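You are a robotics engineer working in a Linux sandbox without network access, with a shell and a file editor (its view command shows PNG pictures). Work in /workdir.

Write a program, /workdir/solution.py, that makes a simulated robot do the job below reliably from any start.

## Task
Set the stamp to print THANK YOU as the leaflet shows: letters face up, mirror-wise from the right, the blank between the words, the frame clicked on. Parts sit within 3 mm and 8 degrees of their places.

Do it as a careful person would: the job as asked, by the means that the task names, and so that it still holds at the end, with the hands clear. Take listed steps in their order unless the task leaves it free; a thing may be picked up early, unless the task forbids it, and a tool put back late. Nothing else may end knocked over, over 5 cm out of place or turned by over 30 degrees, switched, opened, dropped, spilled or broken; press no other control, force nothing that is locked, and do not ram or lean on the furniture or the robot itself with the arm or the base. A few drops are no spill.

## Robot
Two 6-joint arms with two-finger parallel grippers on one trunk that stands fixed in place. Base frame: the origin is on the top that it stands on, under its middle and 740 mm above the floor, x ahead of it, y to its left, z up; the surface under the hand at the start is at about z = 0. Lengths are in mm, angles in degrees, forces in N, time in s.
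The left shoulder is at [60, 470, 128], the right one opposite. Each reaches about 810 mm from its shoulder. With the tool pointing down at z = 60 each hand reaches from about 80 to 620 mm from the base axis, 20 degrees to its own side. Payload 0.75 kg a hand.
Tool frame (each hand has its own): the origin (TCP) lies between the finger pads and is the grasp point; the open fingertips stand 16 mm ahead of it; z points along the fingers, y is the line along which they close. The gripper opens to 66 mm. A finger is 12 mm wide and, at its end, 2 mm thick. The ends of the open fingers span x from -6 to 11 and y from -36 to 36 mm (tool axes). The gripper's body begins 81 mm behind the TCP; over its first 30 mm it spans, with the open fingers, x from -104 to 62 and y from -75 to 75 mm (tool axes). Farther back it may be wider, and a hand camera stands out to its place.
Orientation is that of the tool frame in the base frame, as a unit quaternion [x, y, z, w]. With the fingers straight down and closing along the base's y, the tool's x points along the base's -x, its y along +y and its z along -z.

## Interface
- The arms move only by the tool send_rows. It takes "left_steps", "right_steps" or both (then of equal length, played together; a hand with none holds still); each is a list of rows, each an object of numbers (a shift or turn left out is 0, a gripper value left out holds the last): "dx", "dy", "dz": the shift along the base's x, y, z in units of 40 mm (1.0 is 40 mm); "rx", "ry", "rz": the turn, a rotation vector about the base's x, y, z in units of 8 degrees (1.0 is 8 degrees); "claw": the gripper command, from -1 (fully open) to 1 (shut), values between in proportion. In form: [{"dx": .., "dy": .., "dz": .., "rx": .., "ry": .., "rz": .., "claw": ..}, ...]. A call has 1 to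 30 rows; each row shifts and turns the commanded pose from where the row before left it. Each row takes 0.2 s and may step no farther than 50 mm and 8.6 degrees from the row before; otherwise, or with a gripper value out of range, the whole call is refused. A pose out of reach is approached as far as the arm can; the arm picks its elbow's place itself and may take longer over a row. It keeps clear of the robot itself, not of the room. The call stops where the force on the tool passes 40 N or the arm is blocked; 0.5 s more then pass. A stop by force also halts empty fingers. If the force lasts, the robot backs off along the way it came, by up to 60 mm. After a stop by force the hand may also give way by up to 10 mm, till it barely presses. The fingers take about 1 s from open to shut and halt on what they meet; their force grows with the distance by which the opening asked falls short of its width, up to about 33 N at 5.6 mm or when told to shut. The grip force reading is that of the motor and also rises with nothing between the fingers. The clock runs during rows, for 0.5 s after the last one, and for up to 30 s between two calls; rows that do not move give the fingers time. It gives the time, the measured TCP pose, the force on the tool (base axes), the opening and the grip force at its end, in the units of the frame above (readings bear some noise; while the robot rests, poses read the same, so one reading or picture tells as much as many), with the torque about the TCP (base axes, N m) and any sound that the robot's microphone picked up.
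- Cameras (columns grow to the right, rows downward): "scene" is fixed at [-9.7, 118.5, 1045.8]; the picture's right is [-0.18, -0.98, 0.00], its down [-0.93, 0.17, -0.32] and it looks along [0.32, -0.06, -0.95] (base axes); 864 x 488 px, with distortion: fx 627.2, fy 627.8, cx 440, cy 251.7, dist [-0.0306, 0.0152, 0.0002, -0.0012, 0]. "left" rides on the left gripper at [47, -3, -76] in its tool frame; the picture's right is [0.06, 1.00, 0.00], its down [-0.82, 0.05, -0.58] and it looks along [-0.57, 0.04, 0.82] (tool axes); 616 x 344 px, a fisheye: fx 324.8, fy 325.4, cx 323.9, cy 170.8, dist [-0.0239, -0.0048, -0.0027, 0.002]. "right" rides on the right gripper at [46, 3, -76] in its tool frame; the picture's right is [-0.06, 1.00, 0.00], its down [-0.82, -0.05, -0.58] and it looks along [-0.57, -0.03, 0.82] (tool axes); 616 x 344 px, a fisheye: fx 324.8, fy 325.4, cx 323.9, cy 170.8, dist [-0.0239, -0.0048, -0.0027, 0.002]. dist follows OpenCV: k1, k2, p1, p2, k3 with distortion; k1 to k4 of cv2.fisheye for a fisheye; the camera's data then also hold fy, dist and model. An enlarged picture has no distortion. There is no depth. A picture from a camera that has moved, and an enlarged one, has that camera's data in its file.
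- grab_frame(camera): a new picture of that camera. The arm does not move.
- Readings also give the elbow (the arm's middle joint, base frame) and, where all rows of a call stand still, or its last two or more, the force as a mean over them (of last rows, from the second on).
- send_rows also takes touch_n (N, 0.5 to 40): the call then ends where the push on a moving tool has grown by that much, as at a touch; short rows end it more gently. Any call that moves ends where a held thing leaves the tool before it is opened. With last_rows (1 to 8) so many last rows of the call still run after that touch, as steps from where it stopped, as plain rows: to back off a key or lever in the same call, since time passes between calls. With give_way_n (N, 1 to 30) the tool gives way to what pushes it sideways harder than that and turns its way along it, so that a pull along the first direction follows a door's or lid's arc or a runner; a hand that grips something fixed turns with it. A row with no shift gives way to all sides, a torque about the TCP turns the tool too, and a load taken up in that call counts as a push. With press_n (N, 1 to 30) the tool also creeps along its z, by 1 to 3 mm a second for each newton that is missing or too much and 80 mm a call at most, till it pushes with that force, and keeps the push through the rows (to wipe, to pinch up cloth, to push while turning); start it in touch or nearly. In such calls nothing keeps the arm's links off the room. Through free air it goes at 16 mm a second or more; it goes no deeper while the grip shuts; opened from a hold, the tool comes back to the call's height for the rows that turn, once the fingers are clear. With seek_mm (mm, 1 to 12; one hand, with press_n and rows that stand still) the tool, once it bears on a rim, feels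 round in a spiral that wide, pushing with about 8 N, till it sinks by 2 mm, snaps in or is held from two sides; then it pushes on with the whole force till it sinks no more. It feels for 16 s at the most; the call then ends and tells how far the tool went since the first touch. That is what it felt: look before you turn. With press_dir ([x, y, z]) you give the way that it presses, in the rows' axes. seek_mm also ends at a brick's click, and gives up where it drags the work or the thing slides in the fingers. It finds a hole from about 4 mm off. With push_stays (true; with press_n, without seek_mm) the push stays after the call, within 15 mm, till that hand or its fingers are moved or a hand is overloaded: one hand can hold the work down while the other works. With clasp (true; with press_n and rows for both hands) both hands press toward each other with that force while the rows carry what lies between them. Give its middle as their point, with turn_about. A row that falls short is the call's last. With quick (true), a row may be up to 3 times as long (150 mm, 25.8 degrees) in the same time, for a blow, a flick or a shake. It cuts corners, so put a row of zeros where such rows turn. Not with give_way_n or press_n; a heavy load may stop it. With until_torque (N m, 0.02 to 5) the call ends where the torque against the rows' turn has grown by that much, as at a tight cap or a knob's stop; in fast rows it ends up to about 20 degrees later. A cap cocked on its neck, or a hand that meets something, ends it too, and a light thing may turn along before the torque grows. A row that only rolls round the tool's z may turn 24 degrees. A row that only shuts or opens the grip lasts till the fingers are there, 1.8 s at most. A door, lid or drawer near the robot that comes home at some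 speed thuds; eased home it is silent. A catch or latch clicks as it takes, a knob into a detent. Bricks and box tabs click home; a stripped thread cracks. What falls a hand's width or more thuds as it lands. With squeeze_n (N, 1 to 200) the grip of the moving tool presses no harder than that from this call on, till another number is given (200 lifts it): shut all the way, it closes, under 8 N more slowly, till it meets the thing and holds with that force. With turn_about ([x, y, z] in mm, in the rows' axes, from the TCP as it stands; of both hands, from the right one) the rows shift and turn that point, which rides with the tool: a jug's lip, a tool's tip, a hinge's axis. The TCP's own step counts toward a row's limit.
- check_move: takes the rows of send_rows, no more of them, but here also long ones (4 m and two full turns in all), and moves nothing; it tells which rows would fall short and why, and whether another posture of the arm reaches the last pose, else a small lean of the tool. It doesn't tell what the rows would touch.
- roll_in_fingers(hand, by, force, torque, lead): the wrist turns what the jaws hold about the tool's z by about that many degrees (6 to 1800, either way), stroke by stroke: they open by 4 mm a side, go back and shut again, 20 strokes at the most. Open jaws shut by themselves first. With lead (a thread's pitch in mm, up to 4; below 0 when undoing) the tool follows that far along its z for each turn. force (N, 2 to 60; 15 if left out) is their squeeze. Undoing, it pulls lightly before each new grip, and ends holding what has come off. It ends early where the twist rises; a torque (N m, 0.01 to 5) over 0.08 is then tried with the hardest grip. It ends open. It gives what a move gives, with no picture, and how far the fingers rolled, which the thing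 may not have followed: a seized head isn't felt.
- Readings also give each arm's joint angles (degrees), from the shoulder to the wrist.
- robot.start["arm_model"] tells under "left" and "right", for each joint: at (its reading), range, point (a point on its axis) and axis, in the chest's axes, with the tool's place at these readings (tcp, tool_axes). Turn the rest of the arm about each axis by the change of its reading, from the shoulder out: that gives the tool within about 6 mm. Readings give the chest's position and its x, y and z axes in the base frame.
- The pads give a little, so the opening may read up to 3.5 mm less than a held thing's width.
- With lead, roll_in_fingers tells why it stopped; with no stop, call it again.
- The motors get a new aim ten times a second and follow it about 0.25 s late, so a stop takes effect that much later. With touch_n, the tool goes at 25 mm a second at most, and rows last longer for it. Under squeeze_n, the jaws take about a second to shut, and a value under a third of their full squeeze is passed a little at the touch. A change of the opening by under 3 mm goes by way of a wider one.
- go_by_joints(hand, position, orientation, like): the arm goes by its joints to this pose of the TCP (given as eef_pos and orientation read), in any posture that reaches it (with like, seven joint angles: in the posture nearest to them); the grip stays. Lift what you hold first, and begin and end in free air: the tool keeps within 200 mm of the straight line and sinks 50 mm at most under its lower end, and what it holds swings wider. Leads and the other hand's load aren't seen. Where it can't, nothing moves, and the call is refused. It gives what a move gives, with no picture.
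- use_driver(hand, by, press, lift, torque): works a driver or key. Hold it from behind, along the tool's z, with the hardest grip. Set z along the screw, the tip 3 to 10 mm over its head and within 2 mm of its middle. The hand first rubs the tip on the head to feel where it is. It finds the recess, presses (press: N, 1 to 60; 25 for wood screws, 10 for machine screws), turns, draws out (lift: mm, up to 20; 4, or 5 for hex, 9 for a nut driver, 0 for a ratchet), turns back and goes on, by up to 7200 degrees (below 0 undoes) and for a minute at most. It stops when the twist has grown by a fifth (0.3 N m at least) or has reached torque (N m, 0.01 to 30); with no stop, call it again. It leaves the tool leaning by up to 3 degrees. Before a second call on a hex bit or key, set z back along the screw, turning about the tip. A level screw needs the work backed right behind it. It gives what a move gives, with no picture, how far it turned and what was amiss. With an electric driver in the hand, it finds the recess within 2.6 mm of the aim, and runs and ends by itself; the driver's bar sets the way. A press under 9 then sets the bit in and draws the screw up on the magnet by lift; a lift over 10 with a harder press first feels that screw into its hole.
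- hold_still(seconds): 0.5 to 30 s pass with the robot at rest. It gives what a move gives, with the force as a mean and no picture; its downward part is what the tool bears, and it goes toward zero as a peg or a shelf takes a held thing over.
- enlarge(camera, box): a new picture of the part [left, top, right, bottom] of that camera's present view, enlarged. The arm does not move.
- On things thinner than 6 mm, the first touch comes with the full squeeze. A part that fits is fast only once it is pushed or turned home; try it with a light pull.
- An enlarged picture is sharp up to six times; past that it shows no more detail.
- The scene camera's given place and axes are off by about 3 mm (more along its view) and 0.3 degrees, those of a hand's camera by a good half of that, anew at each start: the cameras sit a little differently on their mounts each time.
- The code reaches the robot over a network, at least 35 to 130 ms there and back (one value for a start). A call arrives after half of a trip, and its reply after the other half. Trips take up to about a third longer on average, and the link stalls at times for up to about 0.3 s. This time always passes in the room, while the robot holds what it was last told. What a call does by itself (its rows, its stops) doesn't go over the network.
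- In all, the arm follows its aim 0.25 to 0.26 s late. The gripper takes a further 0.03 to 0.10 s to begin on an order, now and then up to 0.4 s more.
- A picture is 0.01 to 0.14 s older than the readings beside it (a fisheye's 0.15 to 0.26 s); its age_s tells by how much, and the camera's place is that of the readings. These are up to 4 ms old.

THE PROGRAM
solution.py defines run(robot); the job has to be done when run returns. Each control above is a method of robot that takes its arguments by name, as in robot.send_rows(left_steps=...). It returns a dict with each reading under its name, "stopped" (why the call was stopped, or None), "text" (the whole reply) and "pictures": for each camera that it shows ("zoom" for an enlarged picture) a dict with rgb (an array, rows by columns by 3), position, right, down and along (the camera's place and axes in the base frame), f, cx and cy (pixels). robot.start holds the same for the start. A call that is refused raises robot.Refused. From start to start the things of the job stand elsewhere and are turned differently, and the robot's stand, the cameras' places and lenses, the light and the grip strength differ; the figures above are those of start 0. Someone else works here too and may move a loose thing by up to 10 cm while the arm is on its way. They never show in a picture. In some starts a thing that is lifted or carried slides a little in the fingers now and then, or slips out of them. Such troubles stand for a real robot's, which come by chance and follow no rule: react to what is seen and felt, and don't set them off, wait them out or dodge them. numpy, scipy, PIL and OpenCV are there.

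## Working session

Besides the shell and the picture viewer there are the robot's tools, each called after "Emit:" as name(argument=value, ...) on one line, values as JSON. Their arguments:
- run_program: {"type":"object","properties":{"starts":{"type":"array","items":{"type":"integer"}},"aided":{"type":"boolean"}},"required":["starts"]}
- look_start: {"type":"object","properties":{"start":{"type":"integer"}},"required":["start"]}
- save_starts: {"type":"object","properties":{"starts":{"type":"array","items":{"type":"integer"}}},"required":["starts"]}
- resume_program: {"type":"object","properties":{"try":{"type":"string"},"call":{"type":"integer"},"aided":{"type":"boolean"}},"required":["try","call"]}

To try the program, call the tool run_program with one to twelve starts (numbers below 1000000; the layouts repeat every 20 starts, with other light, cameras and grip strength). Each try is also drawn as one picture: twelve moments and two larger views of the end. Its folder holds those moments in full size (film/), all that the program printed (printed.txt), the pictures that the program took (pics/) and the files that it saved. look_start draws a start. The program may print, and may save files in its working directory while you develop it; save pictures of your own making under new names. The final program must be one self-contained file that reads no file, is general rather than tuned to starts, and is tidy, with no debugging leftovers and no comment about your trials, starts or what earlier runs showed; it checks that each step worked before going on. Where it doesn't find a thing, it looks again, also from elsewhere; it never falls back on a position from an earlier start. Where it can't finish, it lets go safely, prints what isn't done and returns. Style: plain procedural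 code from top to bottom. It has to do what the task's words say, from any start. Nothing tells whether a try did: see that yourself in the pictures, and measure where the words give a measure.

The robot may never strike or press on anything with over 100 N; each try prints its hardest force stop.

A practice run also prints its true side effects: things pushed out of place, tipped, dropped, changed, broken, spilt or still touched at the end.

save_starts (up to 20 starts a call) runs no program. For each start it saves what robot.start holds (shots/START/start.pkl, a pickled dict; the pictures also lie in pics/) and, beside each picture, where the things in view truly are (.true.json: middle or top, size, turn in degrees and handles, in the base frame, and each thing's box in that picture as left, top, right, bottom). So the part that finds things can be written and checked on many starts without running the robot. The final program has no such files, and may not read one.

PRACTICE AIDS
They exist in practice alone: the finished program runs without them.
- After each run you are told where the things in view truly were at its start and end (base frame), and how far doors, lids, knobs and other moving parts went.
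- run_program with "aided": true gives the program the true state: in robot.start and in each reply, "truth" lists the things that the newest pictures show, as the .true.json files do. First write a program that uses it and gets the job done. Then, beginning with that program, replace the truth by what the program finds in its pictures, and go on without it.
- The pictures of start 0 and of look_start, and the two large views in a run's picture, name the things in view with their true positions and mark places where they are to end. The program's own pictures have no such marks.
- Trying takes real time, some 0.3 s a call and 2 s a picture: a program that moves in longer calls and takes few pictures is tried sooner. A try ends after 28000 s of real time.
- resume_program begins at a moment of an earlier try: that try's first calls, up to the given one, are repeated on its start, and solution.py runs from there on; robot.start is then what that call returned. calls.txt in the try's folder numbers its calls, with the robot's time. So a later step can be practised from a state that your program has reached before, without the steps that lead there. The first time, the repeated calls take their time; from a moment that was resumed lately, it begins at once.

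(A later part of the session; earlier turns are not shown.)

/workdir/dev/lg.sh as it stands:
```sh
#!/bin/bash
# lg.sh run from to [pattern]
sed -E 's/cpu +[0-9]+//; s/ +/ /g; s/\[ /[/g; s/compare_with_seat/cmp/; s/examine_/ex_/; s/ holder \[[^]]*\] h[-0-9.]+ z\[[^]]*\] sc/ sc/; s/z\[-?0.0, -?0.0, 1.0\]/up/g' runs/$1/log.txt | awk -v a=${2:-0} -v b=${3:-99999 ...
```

```bash
cd /workdir; ls; ls dev dev/src; ls runs/016_start67 | head -100; bash dev/lg.sh 016_start67 100 200 . | head -150
```

```text
dev
pics
runs
shots
solution.py
start0
v
dev:
a1.py
a2.py
a3.py
a4.py
a5.py
a6.py
a7.py
a8.py
b1.py
b2.py
b3.py
b4.py
build.py
c1.py
c2.py
c3.py
c4.py
c5.py
c6.py
c7.py
c8.py
c9.py
close_012_start25.pkl
close_012_start27.pkl
core.py
core_v2.py
core_v5.py
d1.py
d2.py
d3.py
d4.py
d5.py
devlib.py
dimfit.py
e1.py
ed.py
exam_013_start28.pkl
exam_013_start29.pkl
exam_013_start30.pkl
exam_013_start31.pkl
exam_013_start32.pkl
exam_013_start33.pkl
exam_013_start34.pkl
exam_013_start35.pkl
exam_013_start36.pkl
exam_013_start37.pkl
exam_013_start38.pkl
exam_013_start39.pkl
exp_base.py
f1.py
f2.py
f3.py
f4.py
f5.py
g1.py
g2.py
g3.py
g4.py
g5.py
g6.py
g7.py
g8.py
g9.py
glyph.py
glyphs.pkl
h1.py
h2.py
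h3.py
h4.py
hcases.pkl
hold_013_start28.pkl
hold_013_start30.pkl
hold_013_start32.pkl
hold_013_start33.pkl
hold_013_start34.pkl
hold_013_start35.pkl
hold_013_start36.pkl
hold_013_start38.pkl
i1.py
i2.py
i3.py
i4.py
j1.py
j2.py
j3.py
jd.py
k1.py
k2.py
k3.py
k4.py
k5.py
k6.py
k7.py
k8.py
kin.py
lg.sh
lib.py
lint.py
load_013_start28.pkl
load_013_start29.pkl
load_013_start30.pkl
load_013_start31.pkl
load_013_start32.pkl
load_013_start33.pkl
load_013_start34.pkl
load_013_start35.pkl
load_013_start36.pkl
load_013_start37.pkl
load_013_start38.pkl
load_013_start39.pkl
loadrefs.pkl
looks.pkl
looks2.pkl
m1.py
m10.py
m11.py
m12.py
m13.py
m14.py
m15.py
m16.py
m17.py
m2.py
m3.py
m4.py
m5.py
m6.py
m7.py
m8.py
m9.py
q1.py
q2.py
q3.py
q4.py
q5.py
q6.py
replay.py
sheet.py
src
src_v1
src_v2
src_v3
src_v4
src_v5
src_v6
src_v7
src_v8
stats.py
trace.py
util.py
vis0.py
x1.py
x2.py
x3.py
x4.py
x5.py

dev/src:
10_base.py
20_models.py
30_vision.py
40_motion.py
45_plan.py
50_survey.py
70_job.py
calls.txt
film
film.png
log.pkl
log.txt
o023_calib.jpg
o027_calib.jpg
o031_exam.jpg
o035_cmp.jpg
o037_cmp.jpg
o039_cmp.jpg
o043_conf.jpg
o048_exam.jpg
o053_cmp.jpg
o055_cmp.jpg
o057_cmp.jpg
o061_conf.jpg
o065_exam.jpg
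o069_cmp.jpg
o071_cmp.jpg
o073_cmp.jpg
o077_conf.jpg
o081_exam.jpg
o086_cmp.jpg
o088_cmp.jpg
o090_cmp.jpg
o094_conf.jpg
o098_exam.jpg
o102_cmp.jpg
o104_cmp.jpg
o106_cmp.jpg
o108_cmp.jpg
o112_conf.jpg
o116_exam.jpg
o118_exam.jpg
o121_exam.jpg
o121_mishap.jpg
o141_exam.jpg
o144_exam.jpg
o151_setdown.jpg
o153_exam.jpg
o153_mishap.jpg
o173_exam.jpg
o175_exam.jpg
o181_mishap.jpg
o204_setdown.jpg
o206_exam.jpg
o210_cmp.jpg
o212_cmp.jpg
o214_cmp.jpg
o218_conf.jpg
o222_exam.jpg
o227_cmp.jpg
o229_cmp.jpg
o231_cmp.jpg
o235_conf.jpg
o237_exam.jpg
o241_cmp.jpg
o243_cmp.jpg
o245_cmp.jpg
o249_conf.jpg
o254_exam.jpg
o261_setdown.jpg
o263_exam.jpg
o270_setdown.jpg
o274_exam.jpg
o278_cmp.jpg
o280_cmp.jpg
o282_cmp.jpg
o286_conf.jpg
o290_row.jpg
o292_examf.jpg
o298_cmp.jpg
o300_cmp.jpg
o302_cmp.jpg
o306_conf.jpg
pics
printed.txt
solution.py
[100 196.8s ] = grasp True open 13.9 held [0. -0.1 0. 0.1 0.2 -0.3]
[101 200.8s ] = approach [-0.7 1.8 1.8]
[102 200.8s ] = cmp W err [5.1 -5.8 44.3 -2.1 4.2 -2. ] held [-0.9 -0.3 -2.1 0.7 0.4 0.3] sc [0.54, 0.67, 0.68]
[103 204.4s ] = approach [-0.1 0.3 -0.4]
[104 204.4s ] = cmp err [3.6 -0.3 18.8 1.5 -3.5 0.8] held [-0.7 -0.2 -2.8 0.7 0.1 0.5] sc [0.49, 0.55, 0.74]
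[105 207.6s ] = approach [-0.2 -0.4 0.1]
[106 207.6s ] = cmp err [0.4 -0. 16.7 -0.3 -0.1 0. ] held [-0.7 -0.2 -2.9 0.7 -0. 0.5] sc [0.84, 0.75, 0.75]
[108 209.6s ] = cmp err [-0.2 0.2 6.6 -0.1 0.1 0.1] held [-0.7 -0.2 -2.9 0.6 -0.1 0.5] sc [0.82, 0.71, 0.71]
[111 213.8s ] = insert True
[112 213.8s ] = confirm_seat [0.7 0.2 0.9 0.5 0.1 0.3] seated ('T', 'H', 'A', 'N', 'K') sc [0.76, 0.76, 0.88]
[112 213.8s ] inspect None [191.8 230.7 12.6] h-119.8 z[-0.85, 0.49, -0.19] cl0.00 sc0.86
[116 222.1s ] = ex_block U [193.1 231. 13.6] h60.1 z[-0.85, 0.49, -0.18] cl1.00 sc1.10 bias [2.4 0.2 0.3 -4.8 -1.9 1.3]
[116 222.1s ] inspect None [410.2 315.2 12.6] h158.5 z[0.36, 0.91, -0.19] cl0.00 sc0.74
[118 228.5s ] = ex_block blank [411.7 314.1 12.1] h156.9 z[0.38, 0.9, -0.19] cl1.00 sc0.91 bias [2.3 -0.1 0.3 -4.5 -1.9 0.6]
[118 228.5s ] move_on blank [411.7 314.1 12.1] h156.9 z[0.38, 0.9, -0.19] cl1.00 sc0.91
[118 228.5s ] = plan_move left cost 46 seat False grip [0. 10.9 13.2] h-90.0 z[-0.0, -0.98, 0.21] tool [417.7 327.9 20.3] h-113.1 z[-0.0, 0.02, -1.0] -> [359.1 173.3 29.8] h-0.0 z[-0.02, 0.0
[120 249.2s ] = approach [0.9 0.6 2. ]
[121 249.2s ] = ex_block None bias [2.3 -0.1 0.3 -4.5 -1.9 0.6]
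[121 249.2s ] MISHAP the blank is not where it was
[121 249.2s ] recover 
[124 253.7s ] survey 
[139 253.7s ] holder [194.8 -71.6 33.2] h-171.6 z[-0.07, -0.01, 1.0]
[139 253.7s ] frame frame [385. -25.6 24.9] h90.5 z[-0.01, -0.02, 1.0] cl0.00 sc0.00
[139 253.7s ] None [495. 309. 12.6] h-175.2 z[-0.08, 0.98, -0.19] cl0.00 sc0.84
[139 253.7s ] inspect None [495. 309. 12.6] h-175.2 z[-0.08, 0.98, -0.19] cl0.00 sc0.84
[141 292.3s ] = ex_block blank [496.8 304.9 11.2] h-175.1 z[-0.08, 0.98, -0.18] cl1.00 sc0.82 bias [2. -0.2 0.3 -4.2 -1.5 0.7]
[141 292.3s ] move_on blank [496.8 304.9 11.2] h-175.1 z[-0.08, 0.98, -0.18] cl1.00 sc0.82
[141 292.3s ] = plan_move left cost 48 seat False grip [0. 14.8 12.4] h-90.0 z[-0.0, -0.98, 0.21] tool [495.5 319.6 23.6] h-85.1 z[0.01, 0.03, -1.0] -> [176.3 138.7 24.8] h180.0 z[0.02, -0.0
[143 318.8s ] = approach [0.1 -1.1 -1.6]
[144 318.8s ] = ex_block blank [496.1 308.5 12.3] h-175.9 z[-0.07, 0.97, -0.22] cl1.00 sc0.79 bias [2.2 -0.2 0.1 -4.7 -1.3 0.7]
[145 325.2s ] = approach [-0.1 -0.6 0.3]
[146 326.7s ] = grasp True open 13.1 held [-0.7 -0. 0.4 0.1 -0.2 0. ]
[146 326.7s ] set_down [161.4 138.7 12.6] h90.0 z[0.98, -0.0, -0.19]
[147 332.2s ] = approach [0.2 0.2 1.2]
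[149 334.2s ] = approach [0.4 -0.2 4.3]
[151 336.8s ] move_on blank [161.4 138.7 12.6] h90.0 z[0.98, -0.0, -0.19] cl1.00 sc0.79
[151 336.8s ] = plan_move left cost 121 seat False grip [0. 11.1 27.6] h90.0 z[-0.0, -0.87, -0.5] tool [190.6 138.7 18.2] h180.0 z[-0.66, -0.0, -0.75] -> [250.6 -164.6 41.4] h90.0 z[-0.0, -0
[152 348.8s ] = approach [1.3 -1. 1.8]
[153 348.8s ] = ex_block None bias [2.2 -0.2 0.1 -4.7 -1.3 0.7]
[153 348.8s ] MISHAP the blank is not where it was
[153 348.8s ] recover 
[156 355.8s ] survey 
[171 355.8s ] holder [194.8 -71.6 33.3] h-171.6 z[-0.07, -0.01, 1.0]
[171 355.8s ] frame frame [384.9 -25.6 25. ] h90.5 z[-0.01, -0.02, 1.0] cl0.00 sc0.00
[171 355.8s ] None [161.5 134.8 12.6] h90.3 z[0.98, 0.01, -0.19] cl0.00 sc0.88
[171 355.8s ] inspect None [161.5 134.8 12.6] h90.3 z[0.98, 0.01, -0.19] cl0.00 sc0.88
[173 398.7s ] = ex_block blank [159.4 136.8 13. ] h89.2 z[0.98, -0.01, -0.21] cl1.00 sc0.77 bias [2.2 -0.2 0.1 -4.8 -2. 0.5]
[173 398.7s ] move_on blank [159.4 136.8 13. ] h89.2 z[0.98, -0.01, -0.21] cl1.00 sc0.77
[173 398.7s ] = plan_move left cost 130 seat False grip [0. 14.1 22.4] h-90.0 z[-0.0, -0.87, -0.5] tool [184.3 136.4 22. ] h-0.5 z[-0.67, 0.01, -0.74] -> [181.7 -160.3 28.3] h-90.0 z[-0.0, -
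[174 413.6s ] = approach [-0. 0.3 0.2]
[175 413.6s ] = ex_block blank [160.5 136.7 12.6] h89.4 z[0.98, -0.01, -0.21] cl1.00 sc0.75 bias [2.3 -0.5 0.1 -5.1 -2.4 0.6]
[176 418.7s ] = approach [0.7 0.7 -1.1]
[177 420.0s ] = grasp True open 13.1 held [-1.3 -0.1 -0.3 0.3 0. -0.1]
[177 420.0s ] set_down [181.7 -173.3 0. ] h0.0 up
[179 430.8s ] = approach [-1.8 3.1 -7.4]
[181 433.0s ] MISHAP something is in the way
[181 433.0s ] recover 
[184 439.5s ] survey 
[199 439.5s ] holder [194.8 -71.6 33.3] h-171.6 z[-0.07, -0.01, 1.0]
[199 439.5s ] frame frame [384.9 -25.6 24.9] h90.5 z[-0.01, -0.02, 1.0] cl0.00 sc0.00
[199 439.5s ] set_aside 
[199 439.5s ] set_down [422.8 173.3 9. ] h120.0 up
[200 477.5s ] = approach [-0.2 -2.5 -0.6]
```

```bash
cd /workdir; python dev/sheet.py m67 2 616 runs/016_start67/o121_mishap.jpg runs/016_start67/o153_exam.jpg runs/016_start67/o153_mishap.jpg runs/016_start67/o181_mishap.jpg; bash dev/lg.sh 016_start67 199 310 . | head -80; cat dev/src/70_job.py
```

```text
[199 439.5s ] holder [194.8 -71.6 33.3] h-171.6 z[-0.07, -0.01, 1.0]
[199 439.5s ] frame frame [384.9 -25.6 24.9] h90.5 z[-0.01, -0.02, 1.0] cl0.00 sc0.00
[199 439.5s ] set_aside 
[199 439.5s ] set_down [422.8 173.3 9. ] h120.0 up
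[200 477.5s ] = approach [-0.2 -2.5 -0.6]
[202 479.6s ] = approach [0.1 -0.6 5.6]
[204 482.1s ] move_on blank [422.8 173.3 9. ] h120.0 up cl1.00 sc0.75
[204 482.1s ] = plan_move left cost 33 seat True grip [-3. 0. 32.2] h-0.0 z[0.0, 0.0, -1.0] tool [424.3 170.7 41.2] h120.0 z[0.0, 0.0, -1.0] -> [209. -69.5 54.5] h8.4 z[0.07, 0.01, -1.0]
[205 487.2s ] = approach [-1.8 -0.5 -0.5]
[206 487.2s ] = ex_block blank [419.1 174.7 10.6] h120.0 z[-0.01, 0.01, 1.0] cl1.00 sc1.00 bias [2.2 0.1 0. -5.1 -2.2 0.4]
[207 490.4s ] = approach [-0.4 0.2 -0.1]
[208 491.8s ] = grasp True open 13.9 held [-0.4 0.1 -0. -0.2 -0.2 0.3]
[209 497.4s ] = approach [0.7 0.1 -1.6]
[210 497.4s ] = cmp W err [1.2 -0.7 34.2 -1.8 0.1 1.2] held [-0.9 -0.1 -0.6 0.6 0.5 0.1] sc [0.87, 0.92, 0.92]
[211 500.6s ] = approach [-0.2 0.8 -3.1]
[212 500.6s ] = cmp err [-0.4 -0.4 13.5 0.2 -0.6 0.2] held [-0.9 -0. -0.6 0.6 -0.3 0.1] sc [0.84, 0.84, 0.84]
[214 502.5s ] = cmp err [-0.5 0.3 7.5 0.2 -0.5 0.3] held [-1. -0.1 -0.7 0.6 -0.3 0. ] sc [0.76, 0.84, 0.84]
[217 506.9s ] = insert True
[218 506.9s ] = confirm_seat [-0.2 -0.2 -0.1 0.5 0.5 -0.1] seated ('T', 'H', 'A', 'N', 'K', 'blank') sc [0.82, 0.82, 0.94]
[218 506.9s ] move_on Y [192.4 51.7 0. ] h2.6 up cl1.00 sc1.25
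[218 506.9s ] = plan_move right cost 18 seat True grip [1.9 0. 32.5] h180.0 z[0.1, 0.0, -0.99] tool [194.2 51.8 32.5] h-177.4 z[0.1, 0.0, -0.99] -> [229.5 -66.9 60.4] h7.2 z[-0.03, -0.01, -1
[221 519.1s ] = approach [0.1 -0.2 -1.7]
[222 519.1s ] = ex_block Y [194. 52.2 0.6] h2.8 z[0.0, 0.01, 1.0] cl1.00 sc1.12 bias [-1.1 -1.1 1.4 4.7 -2. 1. ]
[223 521.9s ] = approach [0.1 -0.5 0. ]
[224 523.3s ] = grasp True open 13.9 held [0. -0.2 0. 0.3 -0. -0.2]
[226 531.4s ] = approach [-0.1 0.7 0.4]
[227 531.4s ] = cmp W err [-0.6 0. 47. 0.3 1.1 -1.6] held [-0.3 -0.3 -2.8 0.6 0.3 -0.1] sc [0.87, 0.81, 0.81]
[228 534.7s ] = approach [0.1 -0.2 -0.8]
[229 534.7s ] = cmp err [-0. -0.4 15.1 0.1 0. 0.4] held [-0.4 -0.2 -2.8 0.6 0.2 -0.1] sc [0.84, 0.78, 0.78]
[231 536.8s ] = cmp err [0.1 0.2 7.3 0. 0.1 0.3] held [-0.3 -0.2 -2.9 0.5 0.2 -0.1] sc [0.81, 0.75, 0.75]
[234 541.1s ] = insert True
[235 541.1s ] = confirm_seat [-0.1 0.1 0.6 0.4 -0.1 0.3] seated ('T', 'H', 'A', 'N', 'K', 'blank', 'Y') sc [0.78, 0.78, 0.87]
[235 541.1s ] move_on O [430.8 -135.2 9. ] h143.1 up cl1.00 sc1.24
[235 541.1s ] = plan_move right cost 10 seat True grip [3. 0. 32.2] h180.0 z[0.0, 0.0, -1.0] tool [428.4 -133.4 41.2] h-36.9 z[0.0, -0.0, -1.0] -> [246.4 -63.6 57. ] h8.4 z[0.06, 0.01, -1.0]
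[236 545.4s ] = approach [-0.8 -0.1 0.1]
[237 545.4s ] = ex_block O [430.7 -133.2 9.2] h143.2 up cl1.00 sc1.22 bias [-1.2 -1.2 1.5 4.5 -2. 0.9]
[238 548.2s ] = approach [0.1 0.3 -0.6]
[239 549.6s ] = grasp True open 13.9 held [0.1 0. -0.6 -0. -0.1 0.1]
[240 553.5s ] = approach [1.1 -0.3 1. ]
[241 553.5s ] = cmp W err [-1.5 -1. 42. 0.2 0.6 -0. ] held [0.9 0. -1.7 -0.3 0.3 0. ] sc [0.84, 0.79, 0.79]
[242 556.5s ] = approach [0. 0. 0.5]
[243 556.5s ] = cmp err [-0.1 -0.1 16.7 -0.2 -0.2 0.1] held [0.9 0. -1.8 -0.3 0.2 0.1] sc [0.83, 0.73, 0.73]
[245 558.7s ] = cmp err [0.2 -0.3 5.8 -0.1 -0.2 -0. ] held [0.9 0.1 -1.9 -0.4 0.2 0.1] sc [0.83, 0.74, 0.74]
[248 563.0s ] = insert True
[249 563.0s ] = confirm_seat [-0.6 0.2 0.7 0.5 0.1 -0.5] seated ('T', 'H', 'A', 'N', 'K', 'blank', 'Y', 'O') sc [0.78, 0.79, 0.89]
[249 563.0s ] move_on U [191.8 230.7 12.6] h60.2 z[-0.85, 0.49, -0.19] cl1.00 sc0.87
[249 563.0s ] = plan_move left cost 44 seat False grip [-0. -10.9 13.2] h90.0 z[0.0, 0.98, 0.21] tool [178.8 238.1 20.8] h-29.8 z[-0.02, 0.01, -1.0] -> [358.4 176. 29.8] h30.0 z[-0.02, -0.01
[253 591.5s ] = approach [-0.7 0.5 0.3]
[254 591.5s ] = ex_block U [195. 231.9 12.9] h59.5 z[-0.84, 0.5, -0.19] cl1.00 sc0.91 bias [2.3 0.1 0.1 -4.8 -2.1 0.4]
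[255 595.0s ] = approach [0.4 0. 0.7]
[256 596.5s ] = grasp True open 13.1 held [-0.3 -0. 0.7 -0.2 -0. -0.3]
[256 596.5s ] set_down [371.5 183.5 21.6] h120.0 z[-0.85, -0.49, -0.19]
[257 601.1s ] = approach [-0.2 -0.4 -2.5]
[259 603.3s ] = approach [-0.3 1.1 1.3]
[261 605.9s ] move_on U [371.5 183.5 21.6] h120.0 z[-0.85, -0.49, -0.19] cl1.00 sc0.91
[261 605.9s ] = plan_move left cost 128 seat False grip [-0. -11.1 27.6] h-90.0 z[0.0, 0.87, -0.5] tool [346.2 168.9 27.2] h30.0 z[0.57, 0.33, -0.75] -> [190.4 69.3 32.4] h-0.0 z[-0.69, 0.0,
[262 617.5s ] = approach [1.2 -0.1 -0.2]
[263 617.5s ] = ex_block U [371.5 183. 21.2] h120.8 z[-0.84, -0.5, -0.21] cl1.00 sc0.85 bias [2.2 -0.1 0.2 -4.5 -2.4 0.8]
[264 621.4s ] = approach [-0.4 -0.4 0.3]
[265 622.8s ] = grasp True open 13.1 held [0.2 0. 0.6 -0.1 0. -0.1]
[265 622.8s ] set_down [181.7 69.3 0. ] h90.0 up
[266 628.4s ] = approach [-0.4 0.2 -0.6]
[268 630.5s ] = approach [0.3 -0.1 0.9]
[270 633.0s ] move_on U [181.7 69.3 0. ] h90.0 up cl1.00 sc0.85
[270 633.0s ] = plan_move right cost 17 seat True grip [-4.1 0. 31.8] h-0.0 z[0.1, -0.0, -0.99] tool [181.7 65.3 31.8] h90.0 z[0.0, 0.1, -0.99] -> [272.8 -61.2 57.5] h-171.5 z[-0.04, -0.01, 
[273 645.0s ] = approach [0.2 -0.8 -1.5]
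[274 645.0s ] = ex_block U [186.6 69.3 0.4] h92.4 z[0.01, 0.01, 1.0] cl1.00 sc1.08 bias [-0.9 -1.2 1.6 4.7 -2.2 1.1]
[275 647.9s ] = approach [-0.2 0.3 0.3]
[276 649.5s ] = grasp True open 13.9 held [-0.5 -0.1 0.3 0.3 -0.3 -0.1]
[277 654.5s ] = approach [-0.1 0.3 1.4]
[278 654.5s ] = cmp W err [-2.5 2.1 38.6 -0.1 -0.1 -0. ] held [-0.6 -0.4 0.9 1. 0. -0.2] sc [0.83, 0.74, 0.74]
[279 657.5s ] = approach [-0.1 -0.3 -0.7]
[280 657.5s ] = cmp err [-0.2 0. 16.3 0.2 0.1 0.3] held [-0.7 -0.4 0.9 1. 0. -0.2] sc [0.68, 0.68, 0.68]
[282 660.3s ] = cmp err [0.2 0.2 6.9 0.1 -0.4 0.1] held [-0.5 -0.4 1.2 1. 0.7 0. ] sc [0.67, 0.67, 0.67]
[285 665.6s ] = insert True
[286 665.6s ] = confirm_seat [0.3 -0.3 0.2 0.3 0.4 -0.2] seated ('T', 'H', 'A', 'N', 'K', 'blank', 'Y', 'O', 'U') sc [0.69, 0.72, 0.86]
[286 665.6s ] check_letters 
[290 671.6s ] = check_letters ('T', 'H', 'A', 'N', 'K', 'blank', 'Y', 'O', 'U')
[290 671.6s ] move_on frame [384.9 -25.6 24.9] h90.5 z[-0.01, -0.02, 1.0] cl0.00 sc0.00
[290 671.6s ] = plan_move right cost 20 seat True grip [-28. 0. 8.5] h-0.0 z[0.0, 0.0, -1.0] tool [385.1 -53.7 32.9] h90.5 z[0.01, 0.02, -1.0] -> [219.9 -67.7 53. ] h-171.3 z[0.06, -0.0, -1.


# ---------------------------------------------------------------- looking with the hands

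def look_from(job, point, distance, margin, arms=None, **wishes):
    """Take a hand camera to where it sees a point; gives the arm and the picture."""
    plan = plan_look(job, point, distance, arms or [arm for arm in job.arms if not arm.load], **wishes)
    if plan is None:
        return None, None
    travel(job, plan.arm, plan.poses[0], opening=FULL_OPENING)
    return plan.arm, hand_view(job, plan.arm, [point], margin)


def calibrate_arm(job, arm):
    """Learn the bias of an arm's joints from its view of the holder or the frame."""
    for part, T in ((holder_shape(job.seated), job.holder), (frame_shape(), job.frame.pose)):
        view = look_from(job, T[:3, 3], 170, 200, [arm])[1]
        if view:
            found = locate(view, part, turned(T, range(-10, 11, 2)), 70, tries=6, peaks=2, detail=.4)
            found = true_ends(view, part, refine(view, part, found.pose, 8))
            if merit(found) > .62 and norm(difference(found.pose, T)[:3]) < 40:
                learn_bias(arm, found.pose, T, (2.5, 2.5, 2.5, 1, 1, 1))
                return


def survey_again(job):
    """Look with the scene camera at what the arms hid from it."""
    if job.busy:
        park(job, job.busy)
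    for arm in job.arms:
        go_aside(job, arm, second_home(arm))
    survey(job, thorough=job.last_seen is not None)
    for arm in job.arms:
        go_aside(job, arm, home(arm))
    job.surveyed_twice = True


def search_further(job):
    """Look for all that is still missing: once more with the scene camera, then piece by piece with a hand camera."""
    if not job.surveyed_twice:
        return survey_again(job)
    if not job.unsearched:
        job.dead_ends += 1
        raise Mishap("something is missing")
    place = job.unsearched.pop(0)
    view = look_from(job, place, 200, 200)[1]
    if view:
        view.masked = cv2.dilate(view.masked, np.ones((25, 25)))
        if job.leaflet is None:
            find_leaflet(job, view)
        nearby = place + grid(110, ((-110, -110), (110, 110)))
        find_frame_and_holder(job, view, nearby, lambda part, T: view)
        if job.holder is not None or not job.seated:
            for block in blocks_in(job, view, job.last_seen is not None):
                note_block(job, block)


def update_holder(job, view, wide, slack=(10, 10, 10, 1, 1, 5)):
    """Fit the holder near its known pose, or rocked over the board's edge; a wide view tells its pockets apart."""
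    part, T = holder_shape(job.seated), job.holder
    found = refine(view, part, T, 9, slack, (-3, 0, 3)) if wide else refine(view, part, T, 4, slack)
    if found.score < .7:
        rocked = [moved(T, np.r_[height * EZ, tilt * axis])
                  for height, tilt, axis in product((-4, 0, 4), (-6, -3, 3, 6), job.board[:3, :2].T)]
        found = max(found, refine(view, part, T, 22 if wide else 8, slack, (-6, -3, 0, 3, 6)),
                    locate(view, part, rocked, 8, (10, 10, 10, 3, 3, 5), 8), key=merit)
    if wide:
        found = true_ends(view, part, found, slack)
    if found.score < .58:
        raise Mishap("the holder is not where it was")
    job.holder = found.pose


def level_by(job, arm, T, expected):
    """Learn the arm's bias from a block seen at T, if it rests on level ground; gives its corrected pose."""
    up = T[:3, :3] @ min((turn(tilt)[2] for tilt in RESTING_TILTS), key=lambda way: angle(way, T[2, :3]))
    level = moved(T, np.r_[0, 0, 0, np.degrees(np.cross(up, EZ))])
    lowest, ground = apply(level, BLOCK_CORNERS)[:, 2].min(), surface(job, T[:3, 3])
    if angle(up, EZ) > 4 or abs(lowest - ground) > 7 or abs(board_margin(job, T[:3, 3])) < 12:
        return T
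    shift = (expected - T)[:3, 3] * [1, 1, 0]
    doubt = 3 if norm(shift) < 9 else 100
    return learn_bias(arm, T, pose(shift) @ lying_on(ground, level), (doubt, doubt, 1.5, .7, .7, 5))


def examine_block(job, arm, view, block):
    """Replace what is known of a block by what a close view shows there; gives the new entry, or None."""
    middle = middle_of(block.pose)
    if beside(job.holder, middle) < 8:
        update_holder(job, view, wide=True)
    hide_behind_parts(job, view)
    place = np.r_[middle[:2], surface(job, middle)]
    found = find_blocks(view, [[block.pose]], 25, FREE, .52)
    for other in found:
        other.score += .07
    for guesses, slack, enough in ((resting_poses(place), FREE, 1.05), (any_poses(middle), LOOSE, .82)):
        if not any(other.score > enough and gap_in_view(view, other.pose, block.pose) < 15 for other in found):
            found += find_blocks(view, [guesses], 25, slack, .58 if slack is FREE else .66)
    found = distinct(view, loose_ones(job, view, found))
    if not found:
        job.blocks = [other for other in job.blocks if other is not block]
        return None
    new = min(found, key=lambda other: norm(middle_of(other.pose) - middle) - 20 * (other.name == block.name)
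              - 60 * other.score)
    if new.name in SYMMETRIC or (new.name == "H" and new.pose[2, 2] < .9):
        new.pose = nearer_way_round(new.pose, block.pose)
    new.pose, new.checked = level_by(job, arm, new.pose, block.pose), True
    if new.clarity > .6:
        new.clarity = 1.
    note_block(job, new)
    if new.clarity <= .8:
        new.name, new.clarity = None, 0
    job.blocks = [other for other in job.blocks if other is not block]
    return new


def examine_frame(job, view):
    found = refine(view, frame_shape(), job.frame.pose, 20, yaws=(-4, 0, 4))
    if found.score < .65:
        return None
    job.frame = Record(name="frame", pose=found.pose)
    return job.frame


def seats_of(name):
    return [seat(name), seat(name) @ spin(180 * EZ)] if name in SYMMETRIC else [seat(name)]


def seat_error(job, thing):
    """The shift and the turn by which a thing is off its seat, in the holder's axes."""
    errors = [difference(inv(job.holder) @ thing.pose, goal) for goal in seats_of(thing.name)]
    return min(errors, key=norm)


def is_seated(job, thing):
    error, high = seat_error(job, thing), 4.5 if thing.name == "frame" else 2.7
    return norm(error[:2]) < 2.7 and error[2] < high and norm(error[3:]) < 8


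def settle_account(job, thing):
    """Count a part as seated if it is; else it stays among the loose ones."""
    if thing.name not in PARTS or not is_seated(job, thing):
        return False
    job.seated = tuple(name for name in PARTS if name in job.seated or name == thing.name)
    job.blocks = [other for other in job.blocks if other is not thing]
    job.frame = None if thing is job.frame else job.frame
    job.last_seen, job.dead_ends = None, 0
    return True


def check_letters(job):
    """Look along the whole row; a letter that is not plainly right in its pocket is dealt with anew."""
    for names in (WORD[:4], WORD[4:]):
        middle = np.mean([middle_of(job.holder @ seat(name)) for name in names], axis=0)
        view = look_from(job, middle, 100, 65, along=job.holder[:3, 0])[1]
        if view is None:
            continue
        update_holder(job, view, wide=True)
        for name in names:
            others = tuple(other for other in job.seated if other != name)
            view.covers = [(holder_shape(others), job.holder)]
            found = fit(view, block_shape(name), job.holder @ seat(name), (2, 2, 1, 2, 2, 2))
            block = Record(name=name, pose=found.pose, clarity=1., checked=True)
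            letter, T, clarity = read_letter(view, found.pose)
            if clarity > .9 and letter != "H":
                block.name, block.pose = letter, T
            if found.share and (found.score < .5 or block.name != name or not is_seated(job, block)):
                job.seated = others
                job.blocks.append(block)
    job.row_checked = True


# ---------------------------------------------------------------- handling the parts

def grasp(job, arm, thing, grip):
    """Close the fingers on a thing that has just been looked at; tells whether they hold it."""
    goal = thing.pose @ grip.pose @ pose(grip.sink * EZ)
    for attempt in range(5):
        approach(job, arm, goal, -21 * goal[:3, 2], opening=grip.opening)
        off = apply(inv(goal), tool_pose(arm)[:3, 3])
        if arm.bearing:
            goal = raised(goal, max(0, tool_pose(arm)[2, 3] - goal[2, 3]) + .5)
        elif norm(off[:2]) < 2 + attempt / 4 and -3 < off[2] < 2:
            break
    if off[2] < -1.2 and not arm.bearing:
        go_on(job, arm, min(-off[2], 3) * goal[:3, 2])
    held = inv(tool_pose(arm)) @ thing.pose
    send(job, arm, [], opening=0, rest=3)
    if abs(arm.opening - grip.width) > 3:
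        let_go(job, arm, grip.opening)
        return False
    held[1, 3] -= (held @ grip.pose)[1, 3]
    arm.load, arm.held, arm.grip = thing, held, grip
    job.blocks = [other for other in job.blocks if other is not thing]
    return True


def let_go(job, arm, opening):
    """Open the fingers and draw them back; what they held is entered where it was left."""
    thing, arm.load = arm.load, None
    if thing:
        thing.pose = tool_pose(arm) @ arm.held
        job.blocks += [thing] * (thing is not job.frame)
    send(job, arm, [], opening=opening, rest=2)
    glide(job, arm, tool_pose(arm) @ pose(-38 * EZ), stride=13, rest=1)


def find_load(arm, view):
    """See how the load sits in the fingers, taking only strong signs for a slip; tells whether it was seen."""
    if arm.opening < arm.grip.width - 5:
        raise Mishap("the fingers are empty")
    tool, part, pivot = tool_pose(arm), shape_of(arm.load.name), pose((3, 0, 8))
    view = altered(view, camera=arm.mount, covers=[(cover, inv(tool) @ T) for cover, T in view.covers])
    slid = [pivot @ pose(depth * EZ) @ spin(tilt * EY) @ inv(pivot) @ arm.held
            for depth, tilt in product((-3, 0, 3, 6), (-24, -16, -9, -4, 0, 4, 9, 16, 24))]
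    fits = [fit(view, part, arm.held, (.5,) * 6, .3), locate(view, part, [arm.held], 3, (3, 3, 3, 2, 1, 2))]
    fits += [fit(view, part, T, (5, 2, 5, 2, 8, 2)) for _, T in slide_search(view, part, slid, 6)[:8]]
    found = max(fits, key=lambda one: one.evidence + 50 * one.score - 4 * norm(difference(one.pose, arm.held)) ** .5)
    if found.score > .55:
        arm.held = found.pose
    arm.load.pose = tool @ arm.held
    return found.score > .55


def compare_with_seat(job, arm, goal, wide):
    """See the load and the holder in one picture; tells whether the load was seen."""
    thing = arm.load
    around = corners((-30, 0, 12), (30, 0, 12)) * (3 if wide else 1, 1, 1)
    view = hand_view(job, arm, np.vstack([apply(tool_pose(arm) @ arm.held, corners_of(thing.name)),
                                          apply(job.holder @ goal, around)]), 20)
    view.covers = [(holder_shape(job.seated), job.holder)] * (not wide)
    seen = find_load(arm, view)
    update_holder(job, masking(view, solids_of(shape_of(thing.name), thing.pose)), wide)
    return seen


def misfit(job, arm, goal):
    """How far the load is above its seat, and how far its farthest corner is beside that."""
    base = corners_of(arm.load.name)[:8:2]
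    off = apply(inv(job.holder) @ tool_pose(arm) @ arm.held, base) - apply(goal, base)
    return off[:, 2].mean(), abs(off[:, :2]).max()


def insert(job, arm, goal):
    """Lower the load onto its seat and let go; tells whether it went down."""
    thing = arm.load
    rim, release = (LETTER_HEIGHT - POCKET_DEPTH, 4) if thing is job.frame else (POCKET_DEPTH, 2.5)

    def tool_at(height):
        return job.holder @ pose(height * EZ) @ goal @ inv(arm.held)

    travel(job, arm, tool_at(rim + 27), 16 * EZ)
    seen = compare_with_seat(job, arm, goal, wide=True)
    for attempt in range(14):
        up = job.holder[:3, 2]
        room = clearance(obstacles(job, thing), tool_at(release + 2), round(arm.grip.width) + 6)
        if not seen or room < -.5 or posture(arm, tool_at(rim), 2) is None:
            return False
        approach(job, arm, tool_at(rim + 4.5), 17 * up)
        height, aside = misfit(job, arm, goal)
        if aside < 1.5 + .1 * attempt:
            seen = compare_with_seat(job, arm, goal, wide=False)
            height, aside = misfit(job, arm, goal)
        if seen and aside < .9 + .05 * attempt:
            go_on(job, arm, (rim - 5.5 - height) * up)
            seen = compare_with_seat(job, arm, goal, wide=False)
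            height, aside = misfit(job, arm, goal)
            if height < rim - 2.8 and aside < 3.5:
                go_on(job, arm, min(0, release - height) * up)
                let_go(job, arm, arm.grip.opening)
                return True
        if height < rim + 1:
            glide(job, arm, pose((rim + 8 - height) * up) @ tool_pose(arm), stride=6)
    return False


def set_down(job, arm, rest):
    """Leave the load at rest in a free place."""
    thing = arm.load
    travel(job, arm, raised(release_pose(thing, rest, arm.held)[0], 14), 16 * EZ)
    find_load(arm, hand_view(job, arm, apply(tool_pose(arm) @ arm.held, corners_of(thing.name)), 20))
    for _ in range(3):
        if approach(job, arm, raised(release_pose(thing, rest, arm.held)[0], -1), 15 * EZ) < 4.5 or arm.bearing:
            break
    let_go(job, arm, arm.grip.opening)
    thing.pose = rest


def set_aside(job, arm):
    """Get rid of the load in the easiest free place, in whichever way it will rest there."""
    thing, options = arm.load, []
    for rest in free_poses(job, thing, RESTING_TILTS[:1] if thing is job.frame else RESTING_TILTS[:5]):
        tool, tip = release_pose(thing, rest, arm.held)
        options.append((tip + 40 * (rest[2, 2] < .9), arm, arm.grip.opening, (tool,), rest))
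    plan = cheapest(obstacles(job, thing), options)
    if plan is None:
        job.dead_ends += 1
        raise Mishap("there is no free place")
    set_down(job, arm, plan.detail)


def move_on(job, thing):
    """Take a thing one step toward its seat: there, or to a place from which that is easier."""
    plan = plan_move(job, thing, seats_of(thing.name) if thing.name else [])
    if plan is None and thing is not job.frame and not thing.checked:
        return inspect(job, thing)
    if plan is None:
        job.dead_ends += 1
        raise Mishap(f"there is no way to grip the {thing.name or 'block'}")
    arm, grip, tool = plan.arm, plan.detail.grip, plan.poses[0]
    travel(job, arm, tool @ LOOK_BACK, -16 * tool[:3, 2], opening=min(grip.opening + 14, FULL_OPENING))
    view = hand_view(job, arm, apply(thing.pose, corners_of(thing.name)), 32)
    seen = examine_frame(job, view) if thing is job.frame else examine_block(job, arm, view, thing)
    if seen is None:
        job.last_seen = thing.pose[:3, 3] * [1, 1, 0]
        job.failures.append((arm.hand, tool))
        raise Mishap(f"the {thing.name or 'block'} is not where it was")
    change = difference(seen.pose, thing.pose)
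    if settle_account(job, seen) or seen.name != thing.name or norm(change[:3]) > 12 or norm(change[3:]) > 14:
        return
    if clearance(obstacles(job, seen), seen.pose @ grip.pose, grip.opening) < -1 or not grasp(job, arm, seen, grip):
        job.failures.append((arm.hand, tool))
    elif plan.detail.seat is None:
        set_down(job, arm, plan.detail.rest)
    elif insert(job, arm, plan.detail.seat):
        confirm_seat(job, arm, seen)
    else:
        job.failures.append((arm.hand, plan.poses[1]))
        set_aside(job, arm)


def confirm_seat(job, arm, thing):
    """After letting go, see where the thing has come to rest."""
    part, goal = shape_of(thing.name), nearer_way_round(job.holder @ seat(thing.name), thing.pose)
    view, goal = hand_view(job, arm, apply(goal, corners_of(thing.name)), 35), inv(job.holder) @ goal
    update_holder(job, masking(view, solids_of(part, job.holder @ goal)), False, (10, 10, 10, .3, .3, 5))
    view.covers = [(holder_shape(job.seated), job.holder)]
    guesses = [raised(job.holder @ goal, height) for height in (0, 5, 10)]
    found = max(fit(view, part, guesses[0], (1,) * 6, .8), locate(view, part, guesses, 2, (3,) * 6), key=merit)
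    thing.pose = found.pose
    if found.score > .6:
        settle_account(job, thing)


def advance_letter(job, name):
    """Take the next step toward seating a letter: find it, make sure of it, or move it."""
    named = [block for block in job.blocks if block.name == name]
    unchecked = sorted((block for block in job.blocks if not block.checked),
                       key=lambda block: (block.clarity > .8) - block.score / 2)
    unreadable = [block for block in job.blocks if block.checked and block.name is None]
    spares_found = SPARES <= {block.name for block in job.blocks if block.clarity > .8}
    if named:
        block = max(named, key=lambda other: other.clarity)
        if block.clarity > .8 or block.checked or block.pose[2, 2] > .9:
            return move_on(job, block)
        return inspect(job, block)
    if unchecked and unchecked[0].clarity < .8:
        return inspect(job, unchecked[0])
    if unreadable and (spares_found or job.surveyed_twice and not job.unsearched and not unchecked):
        return move_on(job, unreadable[0])
    if unchecked and (not job.unsearched or len(job.blocks) + len(job.seated) >= BLOCK_COUNT and job.surveyed_twice):
        return inspect(job, unchecked[0])
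    return search_further(job)


def inspect(job, block):
    """Look at a block's letter from close by; if the block doesn't show from that side, look from above."""
    block.checked = True
    for facing in (block.pose[:3, 2], EZ)[:1 + (block.pose[2, 2] < .9)]:
        arm, view = look_from(job, middle_of(block.pose), 75, 45, facing=facing)
        seen = view and examine_block(job, arm, view, block)
        if seen:
            return settle_account(job, seen)
    if view:
        job.phantoms.append(block.pose)


def press_frame(job):
    """Press on both rails of the frame, in the middle and then toward its ends, till it clicks."""
    for x, force in ((0, 10), (0, 20), (55, 14), (-55, 14)):
        ways = [seat("frame") @ pose((x, 0, 0), turn(yaw * EZ) @ turn(pitch * EY) @ DOWN) @ pose((-3, 0, -16))
                for yaw, pitch in product((0, 180), (0, -12, 12, -22, 22))]
        plan = cheapest(obstacles(job), [(.05 * norm(difference(job.holder @ way, tool_pose(arm))), arm, 26,
                                          (raised(job.holder @ way, 6),), way) for arm, way in product(job.arms, ways)])
        if plan and not job.clicked:
            arm = plan.arm
            travel(job, arm, raised(job.holder @ plan.detail, 38), 16 * EZ, opening=26)
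            update_holder(job, hand_view(job, arm, [job.holder[:3, 3]], 90), wide=True)
            approach(job, arm, raised(job.holder @ plan.detail, 5), 17 * EZ)
            send(job, arm, [], rest=8, press_n=force, press_dir=(-job.holder[:3, 2]).tolist())
            arm.command = forward(arm, arm.joints)[0]
            glide(job, arm, raised(tool_pose(arm), 45), stride=13)
            park(job, arm)
    if not job.clicked:
        job.dead_ends += 2
        raise Mishap("the frame has not clicked")


def recover(job):
    """After a mishap: rise, get out of the way and look at everything again."""
    arm = job.busy
    if arm:
        if arm.load and arm.opening < arm.grip.width - 5:
            job.last_seen, arm.load = tool_pose(arm)[:3, 3] * [1, 1, 0], None
        glide(job, arm, raised(tool_pose(arm), 12))
        park(job, arm)
    if job.holder is not None:
        job.last_holder, job.holder = job.holder, None
    if job.frame is not None and all(arm.load is not job.frame for arm in job.arms):
        job.last_frame, job.frame = job.frame.pose, None
    survey(job, thorough=False)
    job.upset = job.surveyed_twice = False


def prepare(job):
    """Take the arms out of the scene camera's view, and find the things."""
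    for arm in job.arms:
        go_aside(job, arm, home(arm))
        calibrate_mount(job, arm)
    level_scene(job)
    survey(job, thorough=False)


def next_step(job):
    missing = [name for name in WORD if name not in job.seated]
    loaded = [arm for arm in job.arms if arm.load]
    if job.board is None:
        prepare(job)
    elif job.upset:
        recover(job)
    elif job.holder is None or frame_missing(job):
        search_further(job)
    elif loaded:
        set_aside(job, loaded[0])
    elif job.uncalibrated:
        calibrate_arm(job, job.uncalibrated.pop())
    elif missing:
        advance_letter(job, missing[0])
    elif not job.row_checked:
        check_letters(job)
    elif job.frame:
        move_on(job, job.frame)
    else:
        press_frame(job)


def new_job(robot):
    arms = [make_arm(robot.start, hand) for hand in ("left", "right")]
    return Record(robot=robot, arms=arms, uncalibrated=list(arms), busy=None,
                  scene=make_view(robot.start["pictures"]["scene"]), levelling=np.eye(4),
                  board=None, leaflet=None, holder=None, frame=None, blocks=[], seated=(),
                  unsearched=[], phantoms=[], failures=[], last_seen=None, last_holder=None, last_frame=None,
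                  dead_ends=0, upset=False, surveyed_twice=False, row_checked=False, clicked=False)


def leave(job):
    """Put down what is still held, and take the hands clear."""
    for arm in job.arms:
        if arm.load:
            set_aside(job, arm)
    if job.busy:
        park(job, job.busy)


def run(robot):
    job = new_job(robot)
    for _ in range(120):
        if job.clicked or job.dead_ends > 3:
            break
        try:
            next_step(job)
        except (Mishap, robot.Refused) as mishap:
            print("Looking again:", mishap)
            job.upset = True
    try:
        leave(job)
    except (Mishap, robot.Refused) as mishap:
        print("The hands could not be taken clear:", mishap)
    undone = [name for name in PARTS if name not in job.seated] + ["the click"] * (not job.clicked)
    print("Not done: " + ", ".join(undone) if undone else "The stamp is set to THANK YOU and the frame is clicked on.")
```

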